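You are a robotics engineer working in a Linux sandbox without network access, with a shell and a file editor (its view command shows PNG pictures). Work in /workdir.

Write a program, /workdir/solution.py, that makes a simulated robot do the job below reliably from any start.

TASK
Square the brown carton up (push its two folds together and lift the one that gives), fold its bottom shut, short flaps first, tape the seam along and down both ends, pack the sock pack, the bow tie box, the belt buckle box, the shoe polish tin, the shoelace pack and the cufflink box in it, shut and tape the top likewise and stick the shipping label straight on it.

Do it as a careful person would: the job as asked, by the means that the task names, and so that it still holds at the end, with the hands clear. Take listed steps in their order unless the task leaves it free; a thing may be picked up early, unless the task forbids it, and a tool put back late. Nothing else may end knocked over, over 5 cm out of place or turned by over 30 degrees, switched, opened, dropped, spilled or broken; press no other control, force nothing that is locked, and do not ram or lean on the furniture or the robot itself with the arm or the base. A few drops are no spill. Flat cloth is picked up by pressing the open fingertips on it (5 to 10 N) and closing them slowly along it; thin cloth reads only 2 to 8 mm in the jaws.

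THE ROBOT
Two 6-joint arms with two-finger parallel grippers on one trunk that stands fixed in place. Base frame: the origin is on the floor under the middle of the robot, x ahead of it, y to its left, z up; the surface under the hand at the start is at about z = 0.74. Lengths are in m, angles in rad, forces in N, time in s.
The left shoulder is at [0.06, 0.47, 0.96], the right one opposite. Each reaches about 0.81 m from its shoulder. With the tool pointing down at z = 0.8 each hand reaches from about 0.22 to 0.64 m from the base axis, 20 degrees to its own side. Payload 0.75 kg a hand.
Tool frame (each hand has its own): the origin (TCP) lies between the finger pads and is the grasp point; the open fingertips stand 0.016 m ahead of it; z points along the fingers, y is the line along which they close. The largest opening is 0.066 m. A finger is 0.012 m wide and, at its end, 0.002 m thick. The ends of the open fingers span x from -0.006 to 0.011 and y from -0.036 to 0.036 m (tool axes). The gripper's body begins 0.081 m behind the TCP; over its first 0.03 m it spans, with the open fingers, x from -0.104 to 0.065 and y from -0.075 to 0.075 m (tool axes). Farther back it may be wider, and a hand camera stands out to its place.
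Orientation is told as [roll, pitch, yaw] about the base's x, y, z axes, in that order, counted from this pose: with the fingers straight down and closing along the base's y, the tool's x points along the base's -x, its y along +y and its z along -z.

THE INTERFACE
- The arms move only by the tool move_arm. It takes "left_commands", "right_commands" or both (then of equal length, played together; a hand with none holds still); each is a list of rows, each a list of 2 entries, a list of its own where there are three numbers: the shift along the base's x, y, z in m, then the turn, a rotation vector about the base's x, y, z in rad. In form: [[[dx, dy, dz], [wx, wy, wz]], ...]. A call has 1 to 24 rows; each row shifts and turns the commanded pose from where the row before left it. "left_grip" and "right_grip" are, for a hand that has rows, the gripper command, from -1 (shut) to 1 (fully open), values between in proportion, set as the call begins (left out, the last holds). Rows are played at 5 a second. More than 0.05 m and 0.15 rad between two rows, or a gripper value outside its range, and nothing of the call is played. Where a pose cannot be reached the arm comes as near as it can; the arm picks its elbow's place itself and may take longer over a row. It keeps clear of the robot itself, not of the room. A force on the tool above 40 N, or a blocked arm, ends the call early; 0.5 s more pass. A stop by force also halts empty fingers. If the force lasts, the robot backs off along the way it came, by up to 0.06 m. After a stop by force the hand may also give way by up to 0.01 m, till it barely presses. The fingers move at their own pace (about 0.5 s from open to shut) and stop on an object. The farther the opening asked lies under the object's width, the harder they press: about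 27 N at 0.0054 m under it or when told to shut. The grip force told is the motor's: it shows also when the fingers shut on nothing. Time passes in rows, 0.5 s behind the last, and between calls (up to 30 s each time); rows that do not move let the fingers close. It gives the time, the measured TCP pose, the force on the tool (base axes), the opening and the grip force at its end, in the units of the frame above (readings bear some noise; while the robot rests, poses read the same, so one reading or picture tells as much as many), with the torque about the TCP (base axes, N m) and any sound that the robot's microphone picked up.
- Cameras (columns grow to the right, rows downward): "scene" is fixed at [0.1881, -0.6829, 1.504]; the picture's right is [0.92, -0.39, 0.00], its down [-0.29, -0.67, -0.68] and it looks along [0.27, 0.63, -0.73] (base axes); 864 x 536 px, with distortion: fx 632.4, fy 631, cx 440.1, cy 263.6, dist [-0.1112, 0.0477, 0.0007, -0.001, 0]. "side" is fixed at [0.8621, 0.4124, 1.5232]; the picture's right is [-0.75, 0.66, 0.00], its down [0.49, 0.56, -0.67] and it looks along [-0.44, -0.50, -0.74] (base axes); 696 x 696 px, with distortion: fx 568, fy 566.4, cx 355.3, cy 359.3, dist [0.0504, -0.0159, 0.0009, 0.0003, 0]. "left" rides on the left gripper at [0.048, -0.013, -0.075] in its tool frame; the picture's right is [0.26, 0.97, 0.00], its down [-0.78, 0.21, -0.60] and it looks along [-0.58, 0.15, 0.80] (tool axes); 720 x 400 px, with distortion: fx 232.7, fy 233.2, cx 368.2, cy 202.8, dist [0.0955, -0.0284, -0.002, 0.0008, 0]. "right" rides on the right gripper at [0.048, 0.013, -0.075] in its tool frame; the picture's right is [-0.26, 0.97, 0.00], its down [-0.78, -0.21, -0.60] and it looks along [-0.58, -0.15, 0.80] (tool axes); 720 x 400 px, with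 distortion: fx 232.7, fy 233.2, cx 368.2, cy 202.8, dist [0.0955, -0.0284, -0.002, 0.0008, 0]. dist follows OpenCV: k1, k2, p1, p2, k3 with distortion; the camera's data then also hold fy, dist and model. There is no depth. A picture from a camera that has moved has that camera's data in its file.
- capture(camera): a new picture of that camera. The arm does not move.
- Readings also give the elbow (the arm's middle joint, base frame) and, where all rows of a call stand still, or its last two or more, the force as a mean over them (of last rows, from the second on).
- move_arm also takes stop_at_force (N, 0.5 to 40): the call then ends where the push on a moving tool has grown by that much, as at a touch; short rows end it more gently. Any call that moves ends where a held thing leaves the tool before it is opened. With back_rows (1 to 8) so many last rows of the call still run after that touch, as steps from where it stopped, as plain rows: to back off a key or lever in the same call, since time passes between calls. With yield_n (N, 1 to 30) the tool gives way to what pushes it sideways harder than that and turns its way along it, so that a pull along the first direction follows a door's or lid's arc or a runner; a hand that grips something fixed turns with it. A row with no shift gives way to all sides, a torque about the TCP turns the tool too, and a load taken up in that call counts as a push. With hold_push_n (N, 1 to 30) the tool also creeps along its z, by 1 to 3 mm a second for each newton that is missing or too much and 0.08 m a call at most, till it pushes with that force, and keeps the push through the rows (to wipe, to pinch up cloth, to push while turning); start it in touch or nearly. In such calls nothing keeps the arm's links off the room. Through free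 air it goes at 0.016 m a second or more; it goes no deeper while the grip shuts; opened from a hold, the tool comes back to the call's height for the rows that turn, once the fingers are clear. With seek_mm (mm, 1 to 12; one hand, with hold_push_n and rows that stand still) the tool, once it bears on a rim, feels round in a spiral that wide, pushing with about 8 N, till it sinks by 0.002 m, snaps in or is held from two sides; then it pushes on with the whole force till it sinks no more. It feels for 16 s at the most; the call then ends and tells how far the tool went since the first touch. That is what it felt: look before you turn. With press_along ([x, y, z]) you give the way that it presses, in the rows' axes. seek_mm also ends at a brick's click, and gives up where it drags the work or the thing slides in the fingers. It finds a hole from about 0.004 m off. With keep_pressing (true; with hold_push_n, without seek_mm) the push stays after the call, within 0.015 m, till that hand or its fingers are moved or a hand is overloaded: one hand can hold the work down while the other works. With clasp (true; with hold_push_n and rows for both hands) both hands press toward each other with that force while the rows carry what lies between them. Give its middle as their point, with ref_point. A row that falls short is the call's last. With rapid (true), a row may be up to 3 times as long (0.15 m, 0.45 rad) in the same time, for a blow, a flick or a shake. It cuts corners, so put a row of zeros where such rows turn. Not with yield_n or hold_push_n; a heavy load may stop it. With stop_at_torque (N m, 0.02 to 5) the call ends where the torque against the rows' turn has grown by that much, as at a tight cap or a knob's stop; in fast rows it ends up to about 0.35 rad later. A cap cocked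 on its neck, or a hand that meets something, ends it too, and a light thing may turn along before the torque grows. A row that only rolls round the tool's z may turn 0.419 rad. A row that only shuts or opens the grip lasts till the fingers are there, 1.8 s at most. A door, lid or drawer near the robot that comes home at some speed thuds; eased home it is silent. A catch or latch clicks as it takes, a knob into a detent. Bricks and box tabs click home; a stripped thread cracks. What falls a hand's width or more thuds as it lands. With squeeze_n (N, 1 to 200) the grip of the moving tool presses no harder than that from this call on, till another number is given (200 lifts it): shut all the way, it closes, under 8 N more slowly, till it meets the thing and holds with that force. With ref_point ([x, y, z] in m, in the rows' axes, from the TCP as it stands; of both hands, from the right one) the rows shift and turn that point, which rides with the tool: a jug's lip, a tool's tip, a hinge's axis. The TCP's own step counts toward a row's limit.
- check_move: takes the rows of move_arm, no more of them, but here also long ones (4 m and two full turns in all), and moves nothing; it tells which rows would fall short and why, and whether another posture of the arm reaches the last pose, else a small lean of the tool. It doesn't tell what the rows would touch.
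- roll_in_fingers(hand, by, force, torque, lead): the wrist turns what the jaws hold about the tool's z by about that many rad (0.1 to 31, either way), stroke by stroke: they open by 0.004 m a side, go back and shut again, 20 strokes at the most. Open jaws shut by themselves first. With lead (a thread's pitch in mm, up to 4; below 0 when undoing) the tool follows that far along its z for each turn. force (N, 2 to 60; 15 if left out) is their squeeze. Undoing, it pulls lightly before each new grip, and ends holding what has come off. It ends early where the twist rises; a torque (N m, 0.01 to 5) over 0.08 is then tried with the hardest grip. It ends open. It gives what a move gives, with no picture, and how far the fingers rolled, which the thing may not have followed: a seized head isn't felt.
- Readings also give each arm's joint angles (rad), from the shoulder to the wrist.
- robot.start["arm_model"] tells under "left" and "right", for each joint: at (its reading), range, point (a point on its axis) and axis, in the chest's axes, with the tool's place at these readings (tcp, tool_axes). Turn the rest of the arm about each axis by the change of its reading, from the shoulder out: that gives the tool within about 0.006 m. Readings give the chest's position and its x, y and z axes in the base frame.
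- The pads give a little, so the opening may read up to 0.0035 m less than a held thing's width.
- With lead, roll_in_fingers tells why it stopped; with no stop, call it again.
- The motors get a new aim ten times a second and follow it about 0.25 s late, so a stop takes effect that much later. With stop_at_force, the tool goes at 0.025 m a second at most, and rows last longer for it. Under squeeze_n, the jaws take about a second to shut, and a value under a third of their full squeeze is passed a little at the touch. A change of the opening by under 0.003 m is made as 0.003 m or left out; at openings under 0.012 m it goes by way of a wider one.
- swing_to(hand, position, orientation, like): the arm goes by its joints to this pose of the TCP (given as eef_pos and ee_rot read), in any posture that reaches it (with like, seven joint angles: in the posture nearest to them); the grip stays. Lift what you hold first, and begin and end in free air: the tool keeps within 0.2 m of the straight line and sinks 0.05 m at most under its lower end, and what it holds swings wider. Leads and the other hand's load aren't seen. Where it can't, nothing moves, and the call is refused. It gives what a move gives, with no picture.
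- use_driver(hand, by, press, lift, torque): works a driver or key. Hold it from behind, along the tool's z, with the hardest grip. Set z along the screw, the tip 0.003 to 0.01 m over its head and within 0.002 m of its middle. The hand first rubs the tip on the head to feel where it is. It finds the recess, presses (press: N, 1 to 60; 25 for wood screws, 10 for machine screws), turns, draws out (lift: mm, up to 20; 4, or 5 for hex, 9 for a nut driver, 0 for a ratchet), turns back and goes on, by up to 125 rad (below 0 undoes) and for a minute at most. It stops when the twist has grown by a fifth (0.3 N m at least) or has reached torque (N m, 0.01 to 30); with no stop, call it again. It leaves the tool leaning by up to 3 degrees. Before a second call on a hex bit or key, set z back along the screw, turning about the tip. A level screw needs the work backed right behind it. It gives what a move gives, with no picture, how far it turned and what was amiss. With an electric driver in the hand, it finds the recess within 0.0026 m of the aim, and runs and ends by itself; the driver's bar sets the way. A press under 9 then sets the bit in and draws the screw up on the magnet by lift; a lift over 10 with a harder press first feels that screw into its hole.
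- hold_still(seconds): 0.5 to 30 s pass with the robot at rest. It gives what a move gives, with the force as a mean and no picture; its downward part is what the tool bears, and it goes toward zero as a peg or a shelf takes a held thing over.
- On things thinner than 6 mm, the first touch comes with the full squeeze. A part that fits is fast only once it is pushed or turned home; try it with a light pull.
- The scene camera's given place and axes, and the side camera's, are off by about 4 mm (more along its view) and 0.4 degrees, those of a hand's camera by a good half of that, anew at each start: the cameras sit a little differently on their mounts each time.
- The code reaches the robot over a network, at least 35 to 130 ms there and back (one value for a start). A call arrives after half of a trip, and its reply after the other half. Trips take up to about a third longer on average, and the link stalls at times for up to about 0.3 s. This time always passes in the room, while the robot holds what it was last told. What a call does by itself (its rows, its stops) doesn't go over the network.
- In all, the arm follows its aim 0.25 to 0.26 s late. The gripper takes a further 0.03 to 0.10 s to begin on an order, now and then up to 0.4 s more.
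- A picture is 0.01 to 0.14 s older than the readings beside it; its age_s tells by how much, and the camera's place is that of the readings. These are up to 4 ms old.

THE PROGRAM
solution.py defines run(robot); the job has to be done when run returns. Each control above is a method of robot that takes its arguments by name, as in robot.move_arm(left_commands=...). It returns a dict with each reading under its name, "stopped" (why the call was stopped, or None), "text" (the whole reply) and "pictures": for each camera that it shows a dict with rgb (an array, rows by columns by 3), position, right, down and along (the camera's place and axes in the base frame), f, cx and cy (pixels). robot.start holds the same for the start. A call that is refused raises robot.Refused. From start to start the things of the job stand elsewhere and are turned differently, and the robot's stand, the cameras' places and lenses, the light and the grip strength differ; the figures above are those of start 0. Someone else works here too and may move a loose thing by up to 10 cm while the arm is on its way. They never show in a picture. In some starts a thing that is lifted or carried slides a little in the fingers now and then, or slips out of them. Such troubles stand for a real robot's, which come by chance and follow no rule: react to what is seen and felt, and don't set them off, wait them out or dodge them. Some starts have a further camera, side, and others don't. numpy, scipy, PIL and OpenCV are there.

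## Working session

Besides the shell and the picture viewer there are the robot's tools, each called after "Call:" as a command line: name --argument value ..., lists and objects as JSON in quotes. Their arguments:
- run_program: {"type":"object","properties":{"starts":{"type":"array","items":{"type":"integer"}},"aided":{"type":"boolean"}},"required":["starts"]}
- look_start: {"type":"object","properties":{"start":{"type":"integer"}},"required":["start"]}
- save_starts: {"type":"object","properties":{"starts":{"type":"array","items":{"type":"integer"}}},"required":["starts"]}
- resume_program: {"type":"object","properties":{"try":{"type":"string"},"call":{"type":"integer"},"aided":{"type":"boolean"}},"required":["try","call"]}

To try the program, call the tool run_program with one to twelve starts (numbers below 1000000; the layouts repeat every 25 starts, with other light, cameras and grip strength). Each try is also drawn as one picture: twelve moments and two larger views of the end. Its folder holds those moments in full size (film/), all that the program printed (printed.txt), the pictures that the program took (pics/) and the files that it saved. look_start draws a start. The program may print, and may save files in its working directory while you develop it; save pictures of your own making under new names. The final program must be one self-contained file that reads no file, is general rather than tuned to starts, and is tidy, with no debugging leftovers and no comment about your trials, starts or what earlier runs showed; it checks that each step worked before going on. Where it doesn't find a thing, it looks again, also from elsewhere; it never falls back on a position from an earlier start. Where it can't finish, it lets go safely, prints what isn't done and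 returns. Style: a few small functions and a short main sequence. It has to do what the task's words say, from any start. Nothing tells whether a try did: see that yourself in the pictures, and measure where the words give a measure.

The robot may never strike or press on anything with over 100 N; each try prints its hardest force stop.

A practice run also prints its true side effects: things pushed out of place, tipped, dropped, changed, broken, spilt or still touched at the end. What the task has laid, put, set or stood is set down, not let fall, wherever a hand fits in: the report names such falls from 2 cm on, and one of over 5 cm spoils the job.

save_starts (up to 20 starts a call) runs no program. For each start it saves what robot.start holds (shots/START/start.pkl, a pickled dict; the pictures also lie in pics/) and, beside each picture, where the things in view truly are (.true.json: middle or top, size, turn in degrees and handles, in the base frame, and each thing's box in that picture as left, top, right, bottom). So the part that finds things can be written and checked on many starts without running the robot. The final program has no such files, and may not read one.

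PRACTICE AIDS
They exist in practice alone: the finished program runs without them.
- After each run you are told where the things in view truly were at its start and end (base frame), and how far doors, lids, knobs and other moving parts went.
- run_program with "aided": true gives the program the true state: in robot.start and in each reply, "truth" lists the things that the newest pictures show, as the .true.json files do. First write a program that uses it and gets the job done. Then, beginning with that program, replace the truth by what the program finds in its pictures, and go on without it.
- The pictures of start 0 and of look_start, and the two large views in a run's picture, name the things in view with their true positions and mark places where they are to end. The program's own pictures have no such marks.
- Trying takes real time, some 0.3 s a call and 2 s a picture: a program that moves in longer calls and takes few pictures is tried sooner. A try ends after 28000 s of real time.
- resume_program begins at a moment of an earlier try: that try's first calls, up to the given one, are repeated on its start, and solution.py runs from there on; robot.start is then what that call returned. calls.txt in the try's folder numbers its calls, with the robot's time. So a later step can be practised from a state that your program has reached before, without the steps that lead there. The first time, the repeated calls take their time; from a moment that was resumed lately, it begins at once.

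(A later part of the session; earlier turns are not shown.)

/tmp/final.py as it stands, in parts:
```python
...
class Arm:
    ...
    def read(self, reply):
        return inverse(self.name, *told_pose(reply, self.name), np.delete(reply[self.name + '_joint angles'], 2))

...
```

View /workdir/v/m.png

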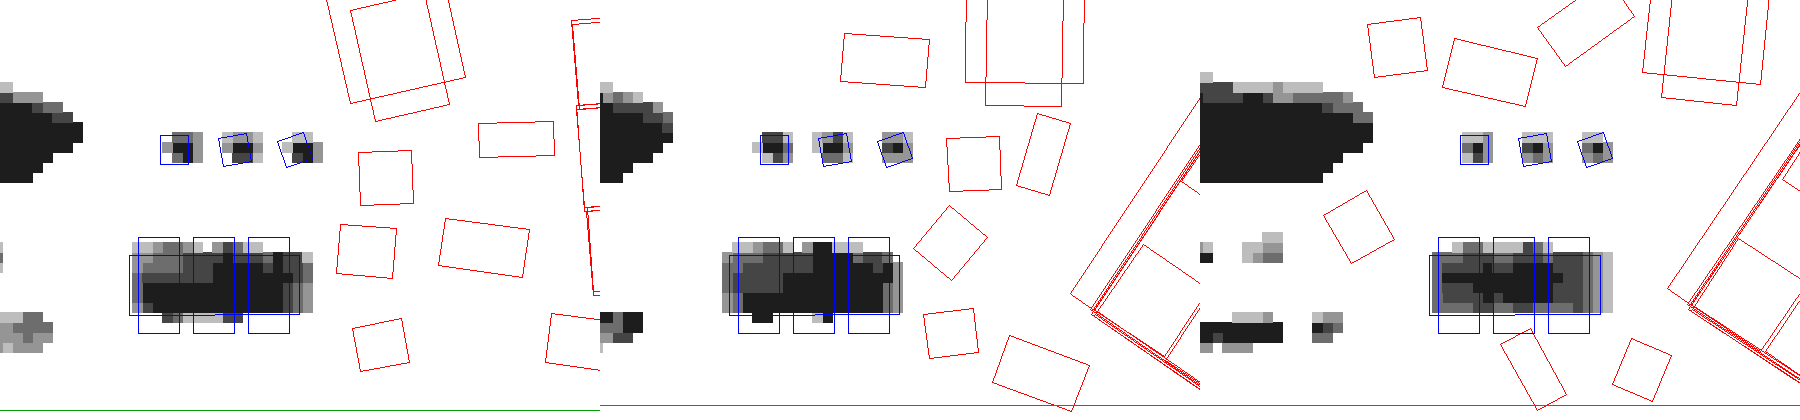

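```bash
cd /workdir && cat final.py && python3 final.py && wc solution.py && python3 -c "import ast;ast.parse(open('solution.py').read())" && sed -n 1,60p solution.py
```

```text
"""Build the tidy, self-contained solution.py from src/."""
import ast,glob,io,re,sys,textwrap,tokenize
WIDTH=118; P=ast._Precedence
class Un(ast._Unparser):
    def visit_Return(s,n):
        if n.value: s.set_precedence(P.TUPLE,n.value)
        super().visit_Return(n)
    def visit_Assign(s,n): s.set_precedence(P.TUPLE,n.value); super().visit_Assign(n)
    def visit_Yield(s,n):
        with s.require_parens(P.YIELD,n): s.write('yield '); s.set_precedence(P.TUPLE,n.value); s.traverse(n.value)
    def visit_BoolOp(s,n):
        op=s.boolops[n.op.__class__.__name__]; prec=s.boolop_precedence[op]
        def each(v): s.set_precedence(P.NOT,v); s.traverse(v)
        with s.require_parens(prec,n): s.interleave(lambda:s.write(f' {op} '),each,n.values)
    def visit_Call(s,n):
        if len(n.args)==1 and not n.keywords and isinstance(n.args[0],ast.GeneratorExp): s.set_precedence(P.ATOM,n.func); s.traverse(n.func); s.traverse(n.args[0])
        else: super().visit_Call(n)
    def visit_Starred(s,n): s.write('*'); s.set_precedence(P.ATOM,n.value); s.traverse(n.value)
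    def visit_Constant(s,n):
        if isinstance(n.value,float) and 'e' in repr(n.value): s.write(repr(n.value).replace('e-0','e-'))
        else: super().visit_Constant(n)
def code(n): return Un().visit(n)
TOKEN=re.compile(r'''f?'(?:[^'\\]|\\.)*'|f?"(?:[^"\\]|\\.)*"|\d+\.?\d*(?:e-?\d+)?j?|\w+|\*\*|//|[=!<>+\-*/|]=|\s+|.''')
RANK={'for':9,',':8,'if':7,'else':7,'or':6,'and':5,'<':4,'>':4,'<=':4,'>=':4,'==':4,'!=':4,'is':4,'|':3.5,'&':3.2,'+':3,'-':3,'*':2,'/':2,'@':2}
def scan(text):
    """Top-level break points (position, rank) and top-level bracket spans."""
    depth=0; breaks=[]; spans=[]; lam=False; target=False
    for m in TOKEN.finditer(text):
        t=m[0]; i=m.start()
        if t in '([{':
            if depth==0: start=i
            depth+=1
        elif t in ')]}':
            depth-=1
            if depth==0: spans.append((start,i))
        elif depth==0:
            if t=='lambda': lam=True
            elif t==':' : lam=False
            elif t=='in': target=False
            elif t==',':
                if not lam and not target and text[i+1:i+2]==' ': breaks.append((i+1,8))
            elif t in RANK and i and text[i-1]==' ' and text[m.end():m.end()+1]==' ':
                breaks.append((i-1,9 if t=='if' and any(r==9 for _,r in breaks) else RANK[t])); target=target or t=='for'
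    return breaks,spans
def inside(text,pad,end=''):
    """Lines for an expression or a list that stands within brackets."""
    if pad+len(text)+len(end)<=WIDTH: return [' '*pad+text+end]
    breaks,spans=scan(text)
    if not breaks: return bracket('',text,end,pad)
    top=max(r for _,r in breaks); cuts=[0]+[i for i,r in breaks if r==top]+[len(text)]; parts=[text[a:b].strip() for a,b in zip(cuts,cuts[1:])]; parts[-1]+=end; out=[]; open_=False
    for part in parts:
        if open_ and len(out[-1])+1+len(part)<=WIDTH and not (top==8 and len(part)>60): out[-1]+=' '+part; continue
        lead=re.match(r'(?:(?:for .*? in|if|else|or|and|is|[-+*/@|&<>=!]+) )?',part)[0]; tail=re.search(r',?$',part)[0]; core=part[len(lead):len(part)-len(tail)]
        if pad+len(part)<=WIDTH: lines=[' '*pad+part]
        elif not lead and scan(core)[0] and max(b-a for a,b in scan(core)[1]+[(0,0)])<len(core)*0.6: lines=inside(core,pad,tail)
        else: lines=bracket(lead,core,tail,pad)
        out+=lines; open_=len(lines)==1
    return out
def bracket(head,text,end,pad):
    """Open up a pair of brackets of the text."""
    spans=[(a,b) for a,b in scan(text)[1] if b-a>1 and pad+len(head)+a<WIDTH and pad+len(text)-b+len(end)<=WIDTH]
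    if not spans: return [' '*pad+head+'(']+inside(text,pad+4)+[' '*pad+')'+end] if scan(text)[0] else [' '*pad+head+text+end]
    a,b=max(spans,key=lambda span:span[1]-span[0]); return [' '*pad+head+text[:a+1]]+inside(text[a+1:b],pad+4)+[' '*pad+text[b:]+end]
def line(head,text,end,pad):
    if pad+len(head+text+end)<=WIDTH: return [' '*pad+head+text+end]
    breaks,spans=scan(text)
    if head and breaks and not head.startswith(('def','with')) and (max(b-a for a,b in spans+[(0,0)])<len(text)*0.7 or max(r for _,r in breaks)>=5): return [' '*pad+head+'(']+inside(text,pad+4)+[' '*pad+')'+end]
    return bracket(head,text,end,pad)
def doc(text,pad):
    paras=[' '.join(p.split()) for p in text.strip().split('\n\n')]
    if len(paras)==1 and pad+len(paras[0])+6<=WIDTH: return [' '*pad+'"""'+paras[0]+'"""']
    paras[0]='"""'+paras[0]; out=[]
    for p in paras: out+=textwrap.wrap(p,WIDTH,initial_indent=' '*pad,subsequent_indent=' '*pad)+['']
    return out[:-1]+[' '*pad+'"""']
def block(body,pad):
    out=[]; gap=2 if pad==0 else 1; after_def=False
    def blank(n):
        while out and out[-1]=='': out.pop()
        if out: out.extend(['']*n)
    for k,n in enumerate(body):
        is_def=isinstance(n,(ast.FunctionDef,ast.ClassDef)); name=isinstance(n,ast.Assign) and getattr(n.targets[0],'id','')
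        if is_def or after_def: blank(gap)
        after_def=is_def
        if name=='SECTION': blank(2); out+=[f'# --- {n.value.value} '.ljust(WIDTH,'-'),'']
        elif name=='NOTE': blank(2 if isinstance(body[k-1],(ast.FunctionDef,ast.ClassDef)) else 1); out+=textwrap.wrap(n.value.value,WIDTH,initial_indent='# ',subsequent_indent='# ')
        elif isinstance(n,ast.Expr) and isinstance(n.value,ast.Constant): out+=doc(n.value.value,pad)+['']*(pad==0)
        elif isinstance(n,ast.FunctionDef):
            text=code(n).split('\n')[0]; out+=line('def ',text[4:-1],':',pad)+block(n.body,pad+4)
        elif isinstance(n,ast.ClassDef):
            inner=block(n.body,pad+4); out+=[code(n).split('\n')[0]]
            if ast.get_docstring(n) and len(n.body)>1 and not isinstance(n.body[1],ast.FunctionDef): d=len(doc(ast.get_docstring(n),pad+4)); inner.insert(d,'')
            out+=inner
        elif isinstance(n,(ast.If,ast.While,ast.For,ast.With)):
            word=None
            while True:
                text=code(n).split('\n')[0][:-1]; head=re.match(r'if |while |with |for .*? in ',text)[0]; out+=line(word or head,text[len(head):],':',pad)+block(n.body,pad+4); rest=getattr(n,'orelse',[])
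                if isinstance(n,ast.If) and len(rest)==1 and isinstance(rest[0],ast.If): n=rest[0]; word='elif '; continue
                if rest: out+=[' '*pad+'else:']+block(rest,pad+4)
                break
        elif isinstance(n,ast.Try):
            out+=[' '*pad+'try:']+block(n.body,pad+4); assert not n.orelse and not n.finalbody
            for h in n.handlers: out+=[' '*pad+code(h).strip().split('\n')[0]]+block(h.body,pad+4)
        else:
            text=code(n); head=re.match(r'return |raise |yield ',text); head=head[0] if head else ''
            if isinstance(n,(ast.Assign,ast.AugAssign)): head=text[:len(text)-len(code(ast.Return(n.value))[7:])]
            if isinstance(n,ast.Import) and pad==0 and n.names[0].name=='cv2': blank(1)
            out+=line(head,text[len(head):],'',pad)
    return out
tree=ast.parse(''.join(open(f).read() for f in sorted(glob.glob('/workdir/src/*.py'))))
for cls in [n for n in tree.body if isinstance(n,ast.ClassDef)]:
    for n in ast.walk(cls):
        if isinstance(n,ast.Name) and n.id=='s': n.id='self'
        if isinstance(n,ast.arg) and n.arg=='s': n.arg='self'
text='\n'.join(block(tree.body,0))+'\n'
def plain(t):
    t.body=[n for n in t.body if not (isinstance(n,ast.Assign) and getattr(n.targets[0],'id','') in ('SECTION','NOTE'))]
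    for n in ast.walk(t):
        if isinstance(n,ast.Expr) and isinstance(n.value,ast.Constant): n.value.value=' '.join(n.value.value.split())
    return ast.dump(t)
assert plain(ast.parse(text))==plain(tree)
open(sys.argv[1] if sys.argv[1:] else '/workdir/solution.py','w').write(text); L=text.split('\n'); print(len(L),'lines, longest',max(map(len,L)),'over',sum(len(l)>WIDTH for l in L))
3092 lines, longest 118 over 0
  3091  15501 120143 solution.py
"""Set up a folding carton, tape its bottom, pack it, tape its top and label it.

Poses are pairs (position, axes) in the base frame, solids are triples (middle, axes, half sizes), and a place is x, y
and a heading on the table. Both arms and the cameras are first calibrated on the flat carton's outline.
"""

import contextlib
import copy

import cv2
import numpy as np
from scipy import ndimage
from scipy.optimize import least_squares, minimize
from scipy.spatial.transform import Rotation


# --- Geometry -------------------------------------------------------------------------------------------------------

X, Y, Z = np.eye(3)
NO_PUSH = np.zeros(3)
DOWN = np.diag([-1.0, 1, -1])
TABLE = 0.74
rad = np.radians


class Trouble(Exception):
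    """Something that keeps a step from being done."""


class Unreachable(Trouble):
    """A pose or a way that an arm cannot take."""


def rx(a):
    c, s = np.cos(a), np.sin(a)
    return np.array([[1, 0, 0], [0, c, -s], [0, s, c]])


def ry(a):
    c, s = np.cos(a), np.sin(a)
    return np.array([[c, 0, s], [0, 1, 0], [-s, 0, c]])


def rz(a):
    c, s = np.cos(a), np.sin(a)
    return np.array([[c, -s, 0], [s, c, 0], [0, 0, 1]])


def rv(vector):
    return Rotation.from_rotvec(vector).as_matrix()


def turn_of(M):
    return Rotation.from_matrix(M).as_rotvec()


def norm(v):
    return np.linalg.norm(v, axis=-1)
```

Call:
run_program --starts '[202,203,204,205,206,207,208,210,211,212,213,214]'

```text
start 202: the program ran to its end; ended at 2237 s after 1173 calls; force stops 0; side effects: none; picture: runs/096_start202/film.png
truly, at the start (base frame, m): brown carton middle [0.355, -0.232, 0.742], turned -87.0 degrees; sock pack middle [0.302, -0.048, 0.759], turned -93.0 degrees; brown carton inside top [0.308, -0.234, 0.828], turned -87.0 degrees; bow tie box middle [0.393, -0.05, 0.753], turned 162.0 degrees; belt buckle box middle [0.618, -0.181, 0.752], turned -121.0 degrees; shoe polish tin middle [0.403, 0.05, 0.751], turned -110.0 degrees; shoelace pack middle [0.497, 0.006, 0.75], turned 146.0 degrees; cufflink box middle [0.287, 0.057, 0.755], turned -97.0 degrees; shipping label middle [0.593, 0.047, 0.815], turned -97.0 degrees; brown carton back bottom flap middle [0.269, -0.407, 0.752], turned to 0.0 degrees (shut 90.0, open 0.0); brown carton back wall middle [0.365, -0.401, 0.752], turned to 178.0 degrees (shut 90.0, open 0.0); brown carton front bottom flap middle [0.259, -0.237, 0.742], turned to 0.0 degrees (shut 90.0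, open 0.0); brown carton right bottom flap middle [0.275, -0.442, 0.745], turned to -0.0 degrees (shut 90.0, open 0.0); brown carton right wall middle [0.367, -0.436, 0.745], turned to 2.0 degrees (shut 90.0, open 0.0); brown carton left bottom flap middle [0.261, -0.202, 0.749], turned to 0.0 degrees (shut 90.0, open 0.0); brown carton left wall middle [0.353, -0.196, 0.749], turned to 2.0 degrees (shut 90.0, open 0.0)
truly, at the end (base frame, m): brown carton middle [0.429, 0.002, 0.795], turned -34.0 degrees; sock pack middle [0.399, -0.037, 0.766], turned -35.0 degrees; brown carton inside top [0.38, -0.07, 0.748], turned -34.0 degrees; bow tie box middle [0.361, -0.098, 0.76], turned 144.0 degrees; belt buckle box middle [0.399, -0.038, 0.797], turned -45.0 degrees; shoe polish tin middle [0.397, -0.036, 0.82], turned -59.0 degrees; shoelace pack middle [0.359, -0.097, 0.783], turned 146.0 degrees; cufflink box middle [0.361, -0.097, 0.808], turned -124.0 degrees; shipping label middle [0.407, -0.033, 0.85], turned -124.0 degrees; large sail middle [0.355, 0.831, 0.784], turned -90.0 degrees; ship cabin middle [0.32, 0.715, 0.759], turned -82.0 degrees; sail stand middle [0.355, 0.885, 0.775], turned -90.0 degrees; lifeboat middle [0.305, 0.565, 0.748], turned -100.0 degrees
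truly, parts that move: brown carton back bottom flap turns from 90 (shut) to 0 (open) degrees: 0 at the start, -43.2 to 90.4 on the way, 90 at the end; brown carton back wall turns from 90 (shut) to 0 (open) degrees: 178 at the start, 45 to 178 on the way, 91.3 at the end; brown carton front bottom flap turns from 90 (shut) to 0 (open) degrees: 0 at the start, -38 to 90.5 on the way, 90 at the end; brown carton right bottom flap turns from 90 (shut) to 0 (open) degrees: -0 at the start, -0 to 158.3 on the way, 89.8 at the end; brown carton right wall turns from 90 (shut) to 0 (open) degrees: 2 at the start, 2 to 135 on the way, 88.7 at the end; brown carton left bottom flap turns from 90 (shut) to 0 (open) degrees: 0 at the start, 0 to 161.5 on the way, 89.7 at the end; brown carton left wall turns from 90 (shut) to 0 (open) degrees: 2 at the start, 2 to 135 on the way, 88.7 at the end; brown carton back top flap turns from 90 (shut) to 0 (open) degrees: 0 at the start, -38.8 to 90.6 on the way, 90.1 at the end

start 203: the program ran to its end; ended at 2212 s after 1160 calls; force stops 0; side effects: none; picture: runs/096_start203/film.png
truly, at the start (base frame, m): brown carton middle [0.468, -0.166, 0.742], turned -75.0 degrees; sock pack middle [0.296, 0.029, 0.759], turned -93.0 degrees; brown carton inside top [0.422, -0.179, 0.828], turned -75.0 degrees; bow tie box middle [0.373, 0.067, 0.753], turned -99.0 degrees; belt buckle box middle [0.377, 0.178, 0.752], turned -94.0 degrees; shoe polish tin middle [0.49, 0.178, 0.751], turned -99.0 degrees; shoelace pack middle [0.503, 0.055, 0.75], turned -41.0 degrees; cufflink box middle [0.297, 0.187, 0.755], turned -91.0 degrees; shipping label middle [0.628, 0.096, 0.815], turned -80.0 degrees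; small sail middle [0.355, 0.282, 0.779], turned -90.0 degrees; small sail middle [0.355, 0.337, 0.779], turned -90.0 degrees; topmast middle [0.49, 0.255, 0.783], turned -70.0 degrees; brown carton left bottom flap middle [0.369, -0.157, 0.749], turned to 0.0 degrees (shut 90.0, open 0.0); brown carton front bottom flap middle [0.375, -0.191, 0.742], turned to 0.0 degrees (shut 90.0, open 0.0); sail stand middle [0.355, 0.335, 0.77], turned -90.0 degrees; topmast middle [0.49, 0.315, 0.783], turned -80.0 degrees
truly, at the end (base frame, m): brown carton middle [0.427, -0.001, 0.795], turned -33.0 degrees; sock pack middle [0.401, -0.041, 0.766], turned -33.0 degrees; brown carton inside top [0.379, -0.073, 0.748], turned -33.0 degrees; bow tie box middle [0.363, -0.102, 0.76], turned -27.0 degrees; belt buckle box middle [0.399, -0.042, 0.797], turned 138.0 degrees; shoe polish tin middle [0.399, -0.042, 0.82], turned 165.0 degrees; shoelace pack middle [0.36, -0.103, 0.783], turned -33.0 degrees; cufflink box middle [0.36, -0.101, 0.808], turned 151.0 degrees; shipping label middle [0.402, -0.038, 0.85], turned -123.0 degrees; ship cabin middle [0.32, 0.815, 0.759], turned -82.0 degrees; lifeboat middle [0.305, 0.665, 0.748], turned -100.0 degrees; large sail middle [0.355, 0.932, 0.784], turned -90.0 degrees; model cannon middle [0.306, 0.532, 0.751], turned -115.0 degrees; sail stand middle [0.355, 0.985, 0.775], turned -90.0 degrees; ship hull middle [0.5, 0.646, 0.791], turned -90.0 degrees
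truly, parts that move: brown carton left bottom flap turns from 90 (shut) to 0 (open) degrees: 0 at the start, 0 to 157.6 on the way, 89.7 at the end; brown carton front bottom flap turns from 90 (shut) to 0 (open) degrees: 0 at the start, -38 to 90.5 on the way, 90 at the end; brown carton left wall turns from 90 (shut) to 0 (open) degrees: 2 at the start, 2 to 135 on the way, 90.6 at the end; brown carton back bottom flap turns from 90 (shut) to 0 (open) degrees: 0 at the start, -43.5 to 90.4 on the way, 90 at the end; brown carton back wall turns from 90 (shut) to 0 (open) degrees: 178 at the start, 45 to 178 on the way, 89.4 at the end; brown carton right bottom flap turns from 90 (shut) to 0 (open) degrees: -0 at the start, -0 to 160.3 on the way, 89.7 at the end; brown carton right wall turns from 90 (shut) to 0 (open) degrees: 2 at the start, 2 to 135 on the way, 90.6 at the end; brown carton right top flap turns from 90 (shut) to 0 (open) degrees: -0 at the start, -0 to 158.9 on the way, 93.9 at the end

start 204: the program ran to its end; ended at 2201 s after 1228 calls; force stops 0; side effects: none; picture: runs/096_start204/film.png
truly, at the start (base frame, m): brown carton middle [0.497, -0.167, 0.742], turned -108.0 degrees; sock pack middle [0.299, -0.048, 0.759], turned -53.0 degrees; brown carton inside top [0.452, -0.153, 0.828], turned -108.0 degrees; bow tie box middle [0.384, 0.064, 0.753], turned -101.0 degrees; belt buckle box middle [0.379, 0.183, 0.752], turned 97.0 degrees; shoe polish tin middle [0.48, 0.191, 0.751], turned -98.0 degrees; shoelace pack middle [0.517, 0.055, 0.75], turned -98.0 degrees; cufflink box middle [0.286, 0.1, 0.755], turned -173.0 degrees; shipping label middle [0.635, 0.119, 0.815], turned -75.0 degrees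; small sail middle [0.355, 0.282, 0.779], turned -90.0 degrees; brown carton back bottom flap middle [0.353, -0.3, 0.752], turned to 0.0 degrees (shut 90.0, open 0.0); brown carton front bottom flap middle [0.405, -0.138, 0.742], turned to 0.0 degrees (shut 90.0, open 0.0); brown carton left bottom flap middle [0.42, -0.106, 0.749], turned to 0.0 degrees (shut 90.0, open 0.0); small sail middle [0.355, 0.337, 0.779], turned -90.0 degrees; brown carton right bottom flap middle [0.346, -0.334, 0.745], turned to -0.0 degrees (shut 90.0, open 0.0); brown carton back wall middle [0.445, -0.329, 0.752], turned to 178.0 degrees (shut 90.0, open 0.0)
truly, at the end (base frame, m): brown carton middle [0.437, -0.002, 0.795], turned -35.0 degrees; sock pack middle [0.407, -0.042, 0.766], turned -35.0 degrees; brown carton inside top [0.388, -0.074, 0.748], turned -35.0 degrees; bow tie box middle [0.364, -0.098, 0.76], turned -25.0 degrees; belt buckle box middle [0.408, -0.045, 0.797], turned -44.0 degrees; shoe polish tin middle [0.409, -0.045, 0.82], turned 136.0 degrees; shoelace pack middle [0.363, -0.103, 0.783], turned -37.0 degrees; cufflink box middle [0.369, -0.1, 0.808], turned -118.0 degrees; shipping label middle [0.415, -0.042, 0.85], turned -125.0 degrees; ship cabin middle [0.32, 0.815, 0.759], turned -82.0 degrees; lifeboat middle [0.305, 0.665, 0.748], turned -100.0 degrees; large sail middle [0.355, 0.932, 0.784], turned -90.0 degrees; model cannon middle [0.306, 0.532, 0.751], turned -115.0 degrees; sail stand middle [0.355, 0.985, 0.775], turned -90.0 degrees; ship hull middle [0.5, 0.646, 0.791], turned -90.0 degrees
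truly, parts that move: brown carton back bottom flap turns from 90 (shut) to 0 (open) degrees: 0 at the start, -46.2 to 90.5 on the way, 90 at the end; brown carton front bottom flap turns from 90 (shut) to 0 (open) degrees: 0 at the start, -37.6 to 90.6 on the way, 90 at the end; brown carton left bottom flap turns from 90 (shut) to 0 (open) degrees: 0 at the start, 0 to 164.3 on the way, 89.7 at the end; brown carton right bottom flap turns from 90 (shut) to 0 (open) degrees: -0 at the start, -0 to 159 on the way, 89.7 at the end; brown carton back wall turns from 90 (shut) to 0 (open) degrees: 178 at the start, 45 to 178 on the way, 91.2 at the end; brown carton left wall turns from 90 (shut) to 0 (open) degrees: 2 at the start, 2 to 135 on the way, 88.8 at the end; brown carton right wall turns from 90 (shut) to 0 (open) degrees: 2 at the start, 2 to 135 on the way, 88.8 at the end; brown carton back top flap turns from 90 (shut) to 0 (open) degrees: 0 at the start, -38.6 to 90.5 on the way, 89.9 at the end

start 205: the program ran to its end; ended at 2174 s after 1150 calls; force stops 0; side effects: none; picture: runs/096_start205/film.png
truly, at the start (base frame, m): brown carton middle [0.422, -0.145, 0.742], turned -72.0 degrees; sock pack middle [0.306, 0.055, 0.759], turned 84.0 degrees; brown carton inside top [0.377, -0.16, 0.828], turned -72.0 degrees; bow tie box middle [0.394, 0.072, 0.753], turned -105.0 degrees; belt buckle box middle [0.588, 0.01, 0.752], turned -174.0 degrees; shoe polish tin middle [0.523, 0.125, 0.751], turned -113.0 degrees; shoelace pack middle [0.486, 0.044, 0.75], turned -160.0 degrees; cufflink box middle [0.348, 0.176, 0.755], turned 146.0 degrees; shipping label middle [0.62, 0.139, 0.815], turned -93.0 degrees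; small sail middle [0.355, 0.281, 0.779], turned -90.0 degrees; brown carton left bottom flap middle [0.323, -0.14, 0.749], turned to 0.0 degrees (shut 90.0, open 0.0); small sail middle [0.355, 0.336, 0.779], turned -90.0 degrees; brown carton front bottom flap middle [0.33, -0.175, 0.742], turned to 0.0 degrees (shut 90.0, open 0.0); topmast middle [0.49, 0.255, 0.783], turned -70.0 degrees; brown carton left wall middle [0.411, -0.112, 0.749], turned to 2.0 degrees (shut 90.0, open 0.0); sail stand middle [0.355, 0.335, 0.77], turned -90.0 degrees
truly, at the end (base frame, m): brown carton middle [0.434, -0.003, 0.795], turned -33.0 degrees; sock pack middle [0.405, -0.041, 0.766], turned 148.0 degrees; brown carton inside top [0.387, -0.076, 0.748], turned -33.0 degrees; bow tie box middle [0.365, -0.106, 0.76], turned -32.0 degrees; belt buckle box middle [0.412, -0.045, 0.797], turned 148.0 degrees; shoe polish tin middle [0.411, -0.047, 0.82], turned -113.0 degrees; shoelace pack middle [0.367, -0.108, 0.783], turned 146.0 degrees; cufflink box middle [0.375, -0.108, 0.808], turned 56.0 degrees; shipping label middle [0.414, -0.042, 0.85], turned -122.0 degrees; ship cabin middle [0.32, 0.815, 0.759], turned -82.0 degrees; lifeboat middle [0.305, 0.665, 0.748], turned -100.0 degrees; large sail middle [0.355, 0.931, 0.784], turned -90.0 degrees; model cannon middle [0.306, 0.532, 0.751], turned -115.0 degrees; sail stand middle [0.355, 0.985, 0.775], turned -90.0 degrees; ship hull middle [0.5, 0.645, 0.791], turned -90.0 degrees
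truly, parts that move: brown carton left bottom flap turns from 90 (shut) to 0 (open) degrees: 0 at the start, 0 to 159 on the way, 89.7 at the end; brown carton front bottom flap turns from 90 (shut) to 0 (open) degrees: 0 at the start, -38 to 90.7 on the way, 90 at the end; brown carton left wall turns from 90 (shut) to 0 (open) degrees: 2 at the start, 2 to 135 on the way, 89.9 at the end; brown carton back bottom flap turns from 90 (shut) to 0 (open) degrees: 0 at the start, -42 to 90.6 on the way, 90 at the end; brown carton left top flap turns from 90 (shut) to 0 (open) degrees: 0 at the start, 0 to 164.7 on the way, 98.1 at the end; brown carton back wall turns from 90 (shut) to 0 (open) degrees: 178 at the start, 45 to 178 on the way, 90.1 at the end; brown carton right bottom flap turns from 90 (shut) to 0 (open) degrees: -0 at the start, -0 to 163.4 on the way, 89.8 at the end; brown carton right wall turns from 90 (shut) to 0 (open) degrees: 2 at the start, 2 to 135 on the way, 89.9 at the end

start 206: the program ran to its end; ended at 2231 s after 1183 calls; force stops 0; side effects: none; picture: runs/096_start206/film.png
truly, at the start (base frame, m): brown carton middle [0.386, -0.121, 0.742], turned -79.0 degrees; sock pack middle [0.336, 0.082, 0.759], turned 123.0 degrees; brown carton inside top [0.34, -0.13, 0.828], turned -79.0 degrees; bow tie box middle [0.462, 0.098, 0.753], turned -94.0 degrees; belt buckle box middle [0.444, 0.243, 0.752], turned -89.0 degrees; shoe polish tin middle [0.564, 0.219, 0.751], turned -71.0 degrees; shoelace pack middle [0.567, 0.129, 0.75], turned 35.0 degrees; cufflink box middle [0.336, 0.225, 0.755], turned -75.0 degrees; shipping label middle [0.681, 0.146, 0.815], turned -80.0 degrees; brown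 carton left bottom flap middle [0.288, -0.104, 0.749], turned to 0.0 degrees (shut 90.0, open 0.0); brown carton left wall middle [0.379, -0.087, 0.749], turned to 2.0 degrees (shut 90.0, open 0.0); brown carton front bottom flap middle [0.291, -0.14, 0.742], turned to 0.0 degrees (shut 90.0, open 0.0); brown carton left top flap middle [0.47, -0.069, 0.749], turned to 0.0 degrees (shut 90.0, open 0.0); brown carton front top flap middle [0.48, -0.103, 0.742], turned to 0.0 degrees (shut 90.0, open 0.0); brown carton back bottom flap middle [0.324, -0.306, 0.752], turned to 0.0 degrees (shut 90.0, open 0.0); brown carton back wall middle [0.418, -0.288, 0.752], turned to 178.0 degrees (shut 90.0, open 0.0)
truly, at the end (base frame, m): brown carton middle [0.441, 0.002, 0.795], turned -35.0 degrees; sock pack middle [0.411, -0.034, 0.766], turned 145.0 degrees; brown carton inside top [0.391, -0.07, 0.748], turned -35.0 degrees; bow tie box middle [0.37, -0.095, 0.76], turned -35.0 degrees; belt buckle box middle [0.409, -0.035, 0.797], turned 144.0 degrees; shoe polish tin middle [0.408, -0.037, 0.82], turned -146.0 degrees; shoelace pack middle [0.371, -0.091, 0.793], turned -37.0 degrees; cufflink box middle [0.357, -0.114, 0.812], turned -123.0 degrees; shipping label middle [0.416, -0.034, 0.85], turned -124.0 degrees; lifeboat middle [0.355, 0.715, 0.748], turned -100.0 degrees; ship cabin middle [0.37, 0.865, 0.759], turned -82.0 degrees; model cannon middle [0.356, 0.582, 0.751], turned -115.0 degrees; large sail middle [0.405, 0.981, 0.784], turned -90.0 degrees
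truly, parts that move: brown carton left bottom flap turns from 90 (shut) to 0 (open) degrees: 0 at the start, 0 to 157.2 on the way, 89.7 at the end; brown carton left wall turns from 90 (shut) to 0 (open) degrees: 2 at the start, 2 to 92.5 on the way, 90.3 at the end; brown carton front bottom flap turns from 90 (shut) to 0 (open) degrees: 0 at the start, -38.6 to 90.6 on the way, 90 at the end; brown carton left top flap turns from 90 (shut) to 0 (open) degrees: 0 at the start, 0 to 159.1 on the way, 94.1 at the end; brown carton front top flap turns from 90 (shut) to 0 (open) degrees: 0 at the start, -39 to 90.6 on the way, 90.5 at the end; brown carton back bottom flap turns from 90 (shut) to 0 (open) degrees: 0 at the start, -42.4 to 90.6 on the way, 90 at the end; brown carton back wall turns from 90 (shut) to 0 (open) degrees: 178 at the start, 45 to 178 on the way, 89.7 at the end; brown carton right wall turns from 90 (shut) to 0 (open) degrees: 2 at the start, 2 to 135 on the way, 90.3 at the end

start 207: the program ran to its end; ended at 2194 s after 1159 calls; force stops 0; side effects: none; picture: runs/096_start207/film.png
truly, at the start (base frame, m): brown carton middle [0.43, -0.135, 0.742], turned -90.0 degrees; sock pack middle [0.305, 0.07, 0.759], turned -87.0 degrees; brown carton inside top [0.383, -0.135, 0.828], turned -90.0 degrees; bow tie box middle [0.39, 0.07, 0.753], turned -92.0 degrees; belt buckle box middle [0.39, 0.177, 0.752], turned -87.0 degrees; shoe polish tin middle [0.493, 0.037, 0.751], turned -67.0 degrees; shoelace pack middle [0.596, -0.021, 0.75], turned -93.0 degrees; cufflink box middle [0.31, 0.2, 0.755], turned 180.0 degrees; shipping label middle [0.59, 0.125, 0.815], turned -90.0 degrees; small sail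 middle [0.355, 0.281, 0.779], turned -90.0 degrees; small sail middle [0.355, 0.336, 0.779], turned -90.0 degrees; topmast middle [0.49, 0.255, 0.783], turned -70.0 degrees; sail stand middle [0.355, 0.335, 0.77], turned -90.0 degrees; small sail middle [0.355, 0.391, 0.779], turned -90.0 degrees; brown carton left bottom flap middle [0.338, -0.1, 0.749], turned to 0.0 degrees (shut 90.0, open 0.0); brown carton front bottom flap middle [0.334, -0.135, 0.742], turned to 0.0 degrees (shut 90.0, open 0.0)
truly, at the end (base frame, m): brown carton middle [0.43, -0.003, 0.795], turned -35.0 degrees; sock pack middle [0.401, -0.045, 0.766], turned -34.0 degrees; brown carton inside top [0.38, -0.074, 0.748], turned -35.0 degrees; bow tie box middle [0.361, -0.102, 0.76], turned -36.0 degrees; belt buckle box middle [0.4, -0.043, 0.797], turned 135.0 degrees; shoe polish tin middle [0.399, -0.044, 0.82], turned -111.0 degrees; shoelace pack middle [0.36, -0.102, 0.783], turned 145.0 degrees; cufflink box middle [0.364, -0.105, 0.808], turned 56.0 degrees; shipping label middle [0.408, -0.04, 0.85], turned -124.0 degrees; ship cabin middle [0.32, 0.815, 0.759], turned -82.0 degrees; lifeboat middle [0.305, 0.665, 0.748], turned -100.0 degrees; large sail middle [0.355, 0.931, 0.784], turned -90.0 degrees; model cannon middle [0.306, 0.532, 0.751], turned -115.0 degrees; sail stand middle [0.355, 0.985, 0.775], turned -90.0 degrees; ship hull middle [0.5, 0.645, 0.791], turned -90.0 degrees
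truly, parts that move: brown carton left bottom flap turns from 90 (shut) to 0 (open) degrees: 0 at the start, 0 to 152 on the way, 89.7 at the end; brown carton front bottom flap turns from 90 (shut) to 0 (open) degrees: 0 at the start, -37.9 to 90.5 on the way, 90 at the end; brown carton back bottom flap turns from 90 (shut) to 0 (open) degrees: 0 at the start, -41.7 to 90.5 on the way, 90 at the end; brown carton left wall turns from 90 (shut) to 0 (open) degrees: 2 at the start, 2 to 93.1 on the way, 89.8 at the end; brown carton back wall turns from 90 (shut) to 0 (open) degrees: 178 at the start, 45 to 178 on the way, 90.2 at the end; brown carton right wall turns from 90 (shut) to 0 (open) degrees: 2 at the start, 2 to 135 on the way, 89.8 at the end; brown carton right bottom flap turns from 90 (shut) to 0 (open) degrees: -0 at the start, -0 to 163.5 on the way, 89.8 at the end; brown carton back top flap turns from 90 (shut) to 0 (open) degrees: 0 at the start, -38.3 to 90.7 on the way, 90.2 at the end

start 208: the program ran to its end; ended at 2528 s after 1290 calls; force stops 0; side effects: none; picture: runs/096_start208/film.png
truly, at the start (base frame, m): brown carton middle [0.43, -0.135, 0.742], turned -90.0 degrees; sock pack middle [0.305, 0.07, 0.759], turned -87.0 degrees; brown carton inside top [0.383, -0.135, 0.828], turned -90.0 degrees; bow tie box middle [0.4, 0.062, 0.753], turned 86.0 degrees; belt buckle box middle [0.394, 0.2, 0.752], turned 141.0 degrees; shoe polish tin middle [0.473, 0.175, 0.751], turned -90.0 degrees; shoelace pack middle [0.49, 0.057, 0.75], turned 12.0 degrees; cufflink box middle [0.304, 0.198, 0.755], turned 100.0 degrees; shipping label middle [0.59, 0.125, 0.815], turned -90.0 degrees; small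 sail middle [0.355, 0.281, 0.779], turned -90.0 degrees; brown carton back wall middle [0.43, -0.305, 0.752], turned to 178.0 degrees (shut 90.0, open 0.0); topmast middle [0.49, 0.255, 0.783], turned -70.0 degrees; brown carton back bottom flap middle [0.334, -0.305, 0.752], turned to 0.0 degrees (shut 90.0, open 0.0); brown carton right wall middle [0.43, -0.34, 0.745], turned to 2.0 degrees (shut 90.0, open 0.0); small sail middle [0.355, 0.336, 0.779], turned -90.0 degrees; brown carton back top flap middle [0.526, -0.305, 0.752], turned to 0.0 degrees (shut 90.0, open 0.0)
truly, at the end (base frame, m): brown carton middle [0.422, -0.009, 0.795], turned -33.0 degrees; sock pack middle [0.392, -0.053, 0.766], turned 148.0 degrees; brown carton inside top [0.374, -0.081, 0.748], turned -33.0 degrees; bow tie box middle [0.354, -0.111, 0.76], turned -34.0 degrees; belt buckle box middle [0.395, -0.054, 0.797], turned 152.0 degrees; shoe polish tin middle [0.389, -0.05, 0.82], turned -164.0 degrees; shoelace pack middle [0.353, -0.11, 0.783], turned -33.0 degrees; cufflink box middle [0.355, -0.11, 0.808], turned 56.0 degrees; shipping label middle [0.398, -0.048, 0.85], turned -123.0 degrees; ship cabin middle [0.32, 0.815, 0.759], turned -82.0 degrees; lifeboat middle [0.305, 0.665, 0.748], turned -100.0 degrees; large sail middle [0.355, 0.931, 0.784], turned -90.0 degrees; model cannon middle [0.306, 0.532, 0.751], turned -115.0 degrees; sail stand middle [0.355, 0.985, 0.775], turned -90.0 degrees; ship hull middle [0.5, 0.645, 0.791], turned -90.0 degrees
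truly, parts that move: brown carton back wall turns from 90 (shut) to 0 (open) degrees: 178 at the start, 45 to 178 on the way, 89.5 at the end; brown carton back bottom flap turns from 90 (shut) to 0 (open) degrees: 0 at the start, -41.3 to 90.5 on the way, 90 at the end; brown carton right wall turns from 90 (shut) to 0 (open) degrees: 2 at the start, 2 to 135 on the way, 90.5 at the end; brown carton back top flap turns from 90 (shut) to 0 (open) degrees: 0 at the start, -37.9 to 90.6 on the way, 90.1 at the end; brown carton right bottom flap turns from 90 (shut) to 0 (open) degrees: -0 at the start, -0 to 159.6 on the way, 89.8 at the end; brown carton front bottom flap turns from 90 (shut) to 0 (open) degrees: 0 at the start, -40.8 to 90.5 on the way, 90 at the end; brown carton left wall turns from 90 (shut) to 0 (open) degrees: 2 at the start, 2 to 135 on the way, 90.5 at the end; brown carton right top flap turns from 90 (shut) to 0 (open) degrees: -0 at the start, -0 to 157.7 on the way, 94.6 at the end

start 210: the program ran to its end; ended at 2342 s after 1191 calls; force stops 0; side effects: none; picture: runs/096_start210/film.png
truly, at the start (base frame, m): brown carton middle [0.418, -0.131, 0.742], turned -92.0 degrees; sock pack middle [0.353, 0.123, 0.759], turned -84.0 degrees; brown carton inside top [0.371, -0.129, 0.828], turned -92.0 degrees; bow tie box middle [0.464, 0.084, 0.753], turned -84.0 degrees; belt buckle box middle [0.437, 0.25, 0.752], turned 15.0 degrees; shoe polish tin middle [0.574, 0.196, 0.751], turned -96.0 degrees; shoelace pack middle [0.575, 0.039, 0.75], turned -111.0 degrees; cufflink box middle [0.343, 0.215, 0.755], turned -106.0 degrees; shipping label middle [0.673, 0.154, 0.815], turned -85.0 degrees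; brown carton front bottom flap middle [0.322, -0.127, 0.742], turned to 0.0 degrees (shut 90.0, open 0.0); brown carton left wall middle [0.419, -0.096, 0.749], turned to 2.0 degrees (shut 90.0, open 0.0); brown carton back wall middle [0.411, -0.301, 0.752], turned to 178.0 degrees (shut 90.0, open 0.0); brown carton left bottom flap middle [0.327, -0.092, 0.749], turned to 0.0 degrees (shut 90.0, open 0.0); brown carton back bottom flap middle [0.314, -0.297, 0.752], turned to 0.0 degrees (shut 90.0, open 0.0); brown carton right wall middle [0.409, -0.336, 0.745], turned to 2.0 degrees (shut 90.0, open 0.0); brown carton right bottom flap middle [0.317, -0.332, 0.745], turned to -0.0 degrees (shut 90.0, open 0.0)
truly, at the end (base frame, m): brown carton middle [0.429, -0.005, 0.795], turned -33.0 degrees; sock pack middle [0.404, -0.046, 0.766], turned 140.0 degrees; brown carton inside top [0.381, -0.077, 0.748], turned -33.0 degrees; bow tie box middle [0.369, -0.108, 0.76], turned -35.0 degrees; belt buckle box middle [0.412, -0.05, 0.797], turned 153.0 degrees; shoe polish tin middle [0.402, -0.048, 0.82], turned -105.0 degrees; shoelace pack middle [0.363, -0.107, 0.783], turned -34.0 degrees; cufflink box middle [0.367, -0.108, 0.808], turned 149.0 degrees; shipping label middle [0.407, -0.044, 0.85], turned -123.0 degrees; lifeboat middle [0.355, 0.715, 0.748], turned -100.0 degrees; ship cabin middle [0.37, 0.865, 0.759], turned -82.0 degrees; model cannon middle [0.356, 0.582, 0.751], turned -115.0 degrees; large sail middle [0.405, 0.982, 0.784], turned -90.0 degrees
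truly, parts that move: brown carton front bottom flap turns from 90 (shut) to 0 (open) degrees: 0 at the start, -38.2 to 90.6 on the way, 90 at the end; brown carton left wall turns from 90 (shut) to 0 (open) degrees: 2 at the start, 2 to 135 on the way, 89.4 at the end; brown carton back wall turns from 90 (shut) to 0 (open) degrees: 178 at the start, 45 to 178 on the way, 90.6 at the end; brown carton left bottom flap turns from 90 (shut) to 0 (open) degrees: 0 at the start, 0 to 157.8 on the way, 89.7 at the end; brown carton back bottom flap turns from 90 (shut) to 0 (open) degrees: 0 at the start, -42.7 to 90.5 on the way, 90 at the end; brown carton right wall turns from 90 (shut) to 0 (open) degrees: 2 at the start, 2 to 135 on the way, 89.4 at the end; brown carton right bottom flap turns from 90 (shut) to 0 (open) degrees: -0 at the start, -0 to 160 on the way, 89.8 at the end; brown carton back top flap turns from 90 (shut) to 0 (open) degrees: 0 at the start, -38.8 to 90.5 on the way, 90 at the end

start 211: the program ran to its end; ended at 2041 s after 1087 calls; force stops 0; side effects: none; picture: runs/096_start211/film.png
truly, at the start (base frame, m): brown carton middle [0.48, -0.085, 0.742], turned -90.0 degrees; sock pack middle [0.356, 0.097, 0.759], turned 85.0 degrees; brown carton inside top [0.433, -0.085, 0.828], turned -90.0 degrees; bow tie box middle [0.44, 0.12, 0.753], turned -92.0 degrees; belt buckle box middle [0.44, 0.227, 0.752], turned -87.0 degrees; shoe polish tin middle [0.507, 0.178, 0.751], turned -87.0 degrees; shoelace pack middle [0.61, 0.275, 0.75], turned 0.0 degrees; cufflink box middle [0.318, 0.214, 0.755], turned 92.0 degrees; shipping label middle [0.64, 0.175, 0.815], turned -90.0 degrees; small sail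 middle [0.405, 0.331, 0.779], turned -90.0 degrees; brown carton left bottom flap middle [0.388, -0.05, 0.749], turned to 0.0 degrees (shut 90.0, open 0.0); brown carton front bottom flap middle [0.384, -0.085, 0.742], turned to 0.0 degrees (shut 90.0, open 0.0); small sail middle [0.405, 0.386, 0.779], turned -90.0 degrees; sail stand middle [0.405, 0.385, 0.77], turned -90.0 degrees; topmast middle [0.54, 0.305, 0.783], turned -70.0 degrees; brown carton left wall middle [0.48, -0.05, 0.749], turned to 2.0 degrees (shut 90.0, open 0.0)
truly, at the end (base frame, m): brown carton middle [0.435, -0.002, 0.795], turned -35.0 degrees; sock pack middle [0.407, -0.042, 0.766], turned 145.0 degrees; brown carton inside top [0.386, -0.073, 0.748], turned -35.0 degrees; bow tie box middle [0.369, -0.097, 0.76], turned -31.0 degrees; belt buckle box middle [0.405, -0.039, 0.797], turned 146.0 degrees; shoe polish tin middle [0.408, -0.044, 0.82], turned -30.0 degrees; shoelace pack middle [0.37, -0.101, 0.783], turned -36.0 degrees; cufflink box middle [0.366, -0.096, 0.808], turned -123.0 degrees; shipping label middle [0.408, -0.04, 0.85], turned -124.0 degrees; lifeboat middle [0.355, 0.715, 0.748], turned -100.0 degrees; ship cabin middle [0.37, 0.865, 0.759], turned -82.0 degrees; model cannon middle [0.356, 0.582, 0.751], turned -115.0 degrees; large sail middle [0.405, 0.981, 0.784], turned -90.0 degrees
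truly, parts that move: brown carton left bottom flap turns from 90 (shut) to 0 (open) degrees: 0 at the start, 0 to 164.7 on the way, 89.7 at the end; brown carton front bottom flap turns from 90 (shut) to 0 (open) degrees: 0 at the start, -38.4 to 90.8 on the way, 90 at the end; brown carton left wall turns from 90 (shut) to 0 (open) degrees: 2 at the start, 2 to 135 on the way, 90 at the end; brown carton back bottom flap turns from 90 (shut) to 0 (open) degrees: 0 at the start, -42.5 to 90.7 on the way, 90 at the end; brown carton right bottom flap turns from 90 (shut) to 0 (open) degrees: -0 at the start, -0 to 161.3 on the way, 89.9 at the end; brown carton back wall turns from 90 (shut) to 0 (open) degrees: 178 at the start, 45 to 178 on the way, 90 at the end; brown carton right wall turns from 90 (shut) to 0 (open) degrees: 2 at the start, 2 to 135 on the way, 90 at the end; brown carton back top flap turns from 90 (shut) to 0 (open) degrees: 0 at the start, -39.3 to 90.7 on the way, 90.2 at the end

start 212: the program ran to its end; ended at 2308 s after 1196 calls; force stops 0; side effects: none; picture: runs/096_start212/film.png
truly, at the start (base frame, m): brown carton middle [0.343, -0.169, 0.742], turned -70.0 degrees; sock pack middle [0.326, 0.051, 0.759], turned -101.0 degrees; brown carton inside top [0.299, -0.185, 0.828], turned -70.0 degrees; bow tie box middle [0.431, 0.07, 0.753], turned -81.0 degrees; belt buckle box middle [0.387, 0.165, 0.752], turned -81.0 degrees; shoe polish tin middle [0.519, 0.019, 0.751], turned 130.0 degrees; shoelace pack middle [0.274, 0.237, 0.75], turned 91.0 degrees; cufflink box middle [0.299, 0.144, 0.755], turned 173.0 degrees; shipping label middle [0.609, 0.134, 0.815], turned -91.0 degrees; small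 sail middle [0.355, 0.281, 0.779], turned -90.0 degrees; brown carton back wall middle [0.401, -0.329, 0.752], turned to 178.0 degrees (shut 90.0, open 0.0); brown carton back top flap middle [0.492, -0.296, 0.752], turned to 0.0 degrees (shut 90.0, open 0.0); brown carton right wall middle [0.413, -0.362, 0.745], turned to 2.0 degrees (shut 90.0, open 0.0); brown carton right top flap middle [0.5, -0.33, 0.745], turned to -0.0 degrees (shut 90.0, open 0.0); brown carton back bottom flap middle [0.31, -0.362, 0.752], turned to 0.0 degrees (shut 90.0, open 0.0); small sail middle [0.355, 0.336, 0.779], turned -90.0 degrees
truly, at the end (base frame, m): brown carton middle [0.429, -0.001, 0.795], turned -33.0 degrees; sock pack middle [0.402, -0.04, 0.766], turned -33.0 degrees; brown carton inside top [0.382, -0.074, 0.748], turned -33.0 degrees; bow tie box middle [0.368, -0.1, 0.76], turned -34.0 degrees; belt buckle box middle [0.405, -0.043, 0.797], turned 140.0 degrees; shoelace pack middle [0.362, -0.101, 0.783], turned -32.0 degrees; cufflink box middle [0.363, -0.103, 0.808], turned 148.0 degrees; shipping label middle [0.406, -0.036, 0.85], turned -123.0 degrees; ship cabin middle [0.32, 0.815, 0.759], turned -82.0 degrees; lifeboat middle [0.305, 0.665, 0.748], turned -100.0 degrees; large sail middle [0.355, 0.931, 0.784], turned -90.0 degrees; model cannon middle [0.306, 0.532, 0.751], turned -115.0 degrees; sail stand middle [0.355, 0.985, 0.775], turned -90.0 degrees; ship hull middle [0.5, 0.645, 0.791], turned -90.0 degrees
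truly, parts that move: brown carton back wall turns from 90 (shut) to 0 (open) degrees: 178 at the start, 45 to 178 on the way, 89.6 at the end; brown carton back top flap turns from 90 (shut) to 0 (open) degrees: 0 at the start, -38.9 to 90.6 on the way, 90.1 at the end; brown carton right wall turns from 90 (shut) to 0 (open) degrees: 2 at the start, 2 to 135 on the way, 90.4 at the end; brown carton right top flap turns from 90 (shut) to 0 (open) degrees: -0 at the start, -0 to 162.5 on the way, 96.1 at the end; brown carton back bottom flap turns from 90 (shut) to 0 (open) degrees: 0 at the start, -42.5 to 90.7 on the way, 90 at the end; brown carton right bottom flap turns from 90 (shut) to 0 (open) degrees: -0 at the start, -0 to 160.8 on the way, 89.7 at the end; brown carton front top flap turns from 90 (shut) to 0 (open) degrees: 0 at the start, -42.1 to 90.6 on the way, 90.5 at the end; brown carton front bottom flap turns from 90 (shut) to 0 (open) degrees: 0 at the start, -38.9 to 90.6 on the way, 90 at the end

start 213: the program ran to its end; ended at 3519 s after 1804 calls; force stops 0; side effects: shoelace pack was let fall 2 cm into its place; cufflink box was let fall 3 cm into its place; picture: runs/096_start213/film.png
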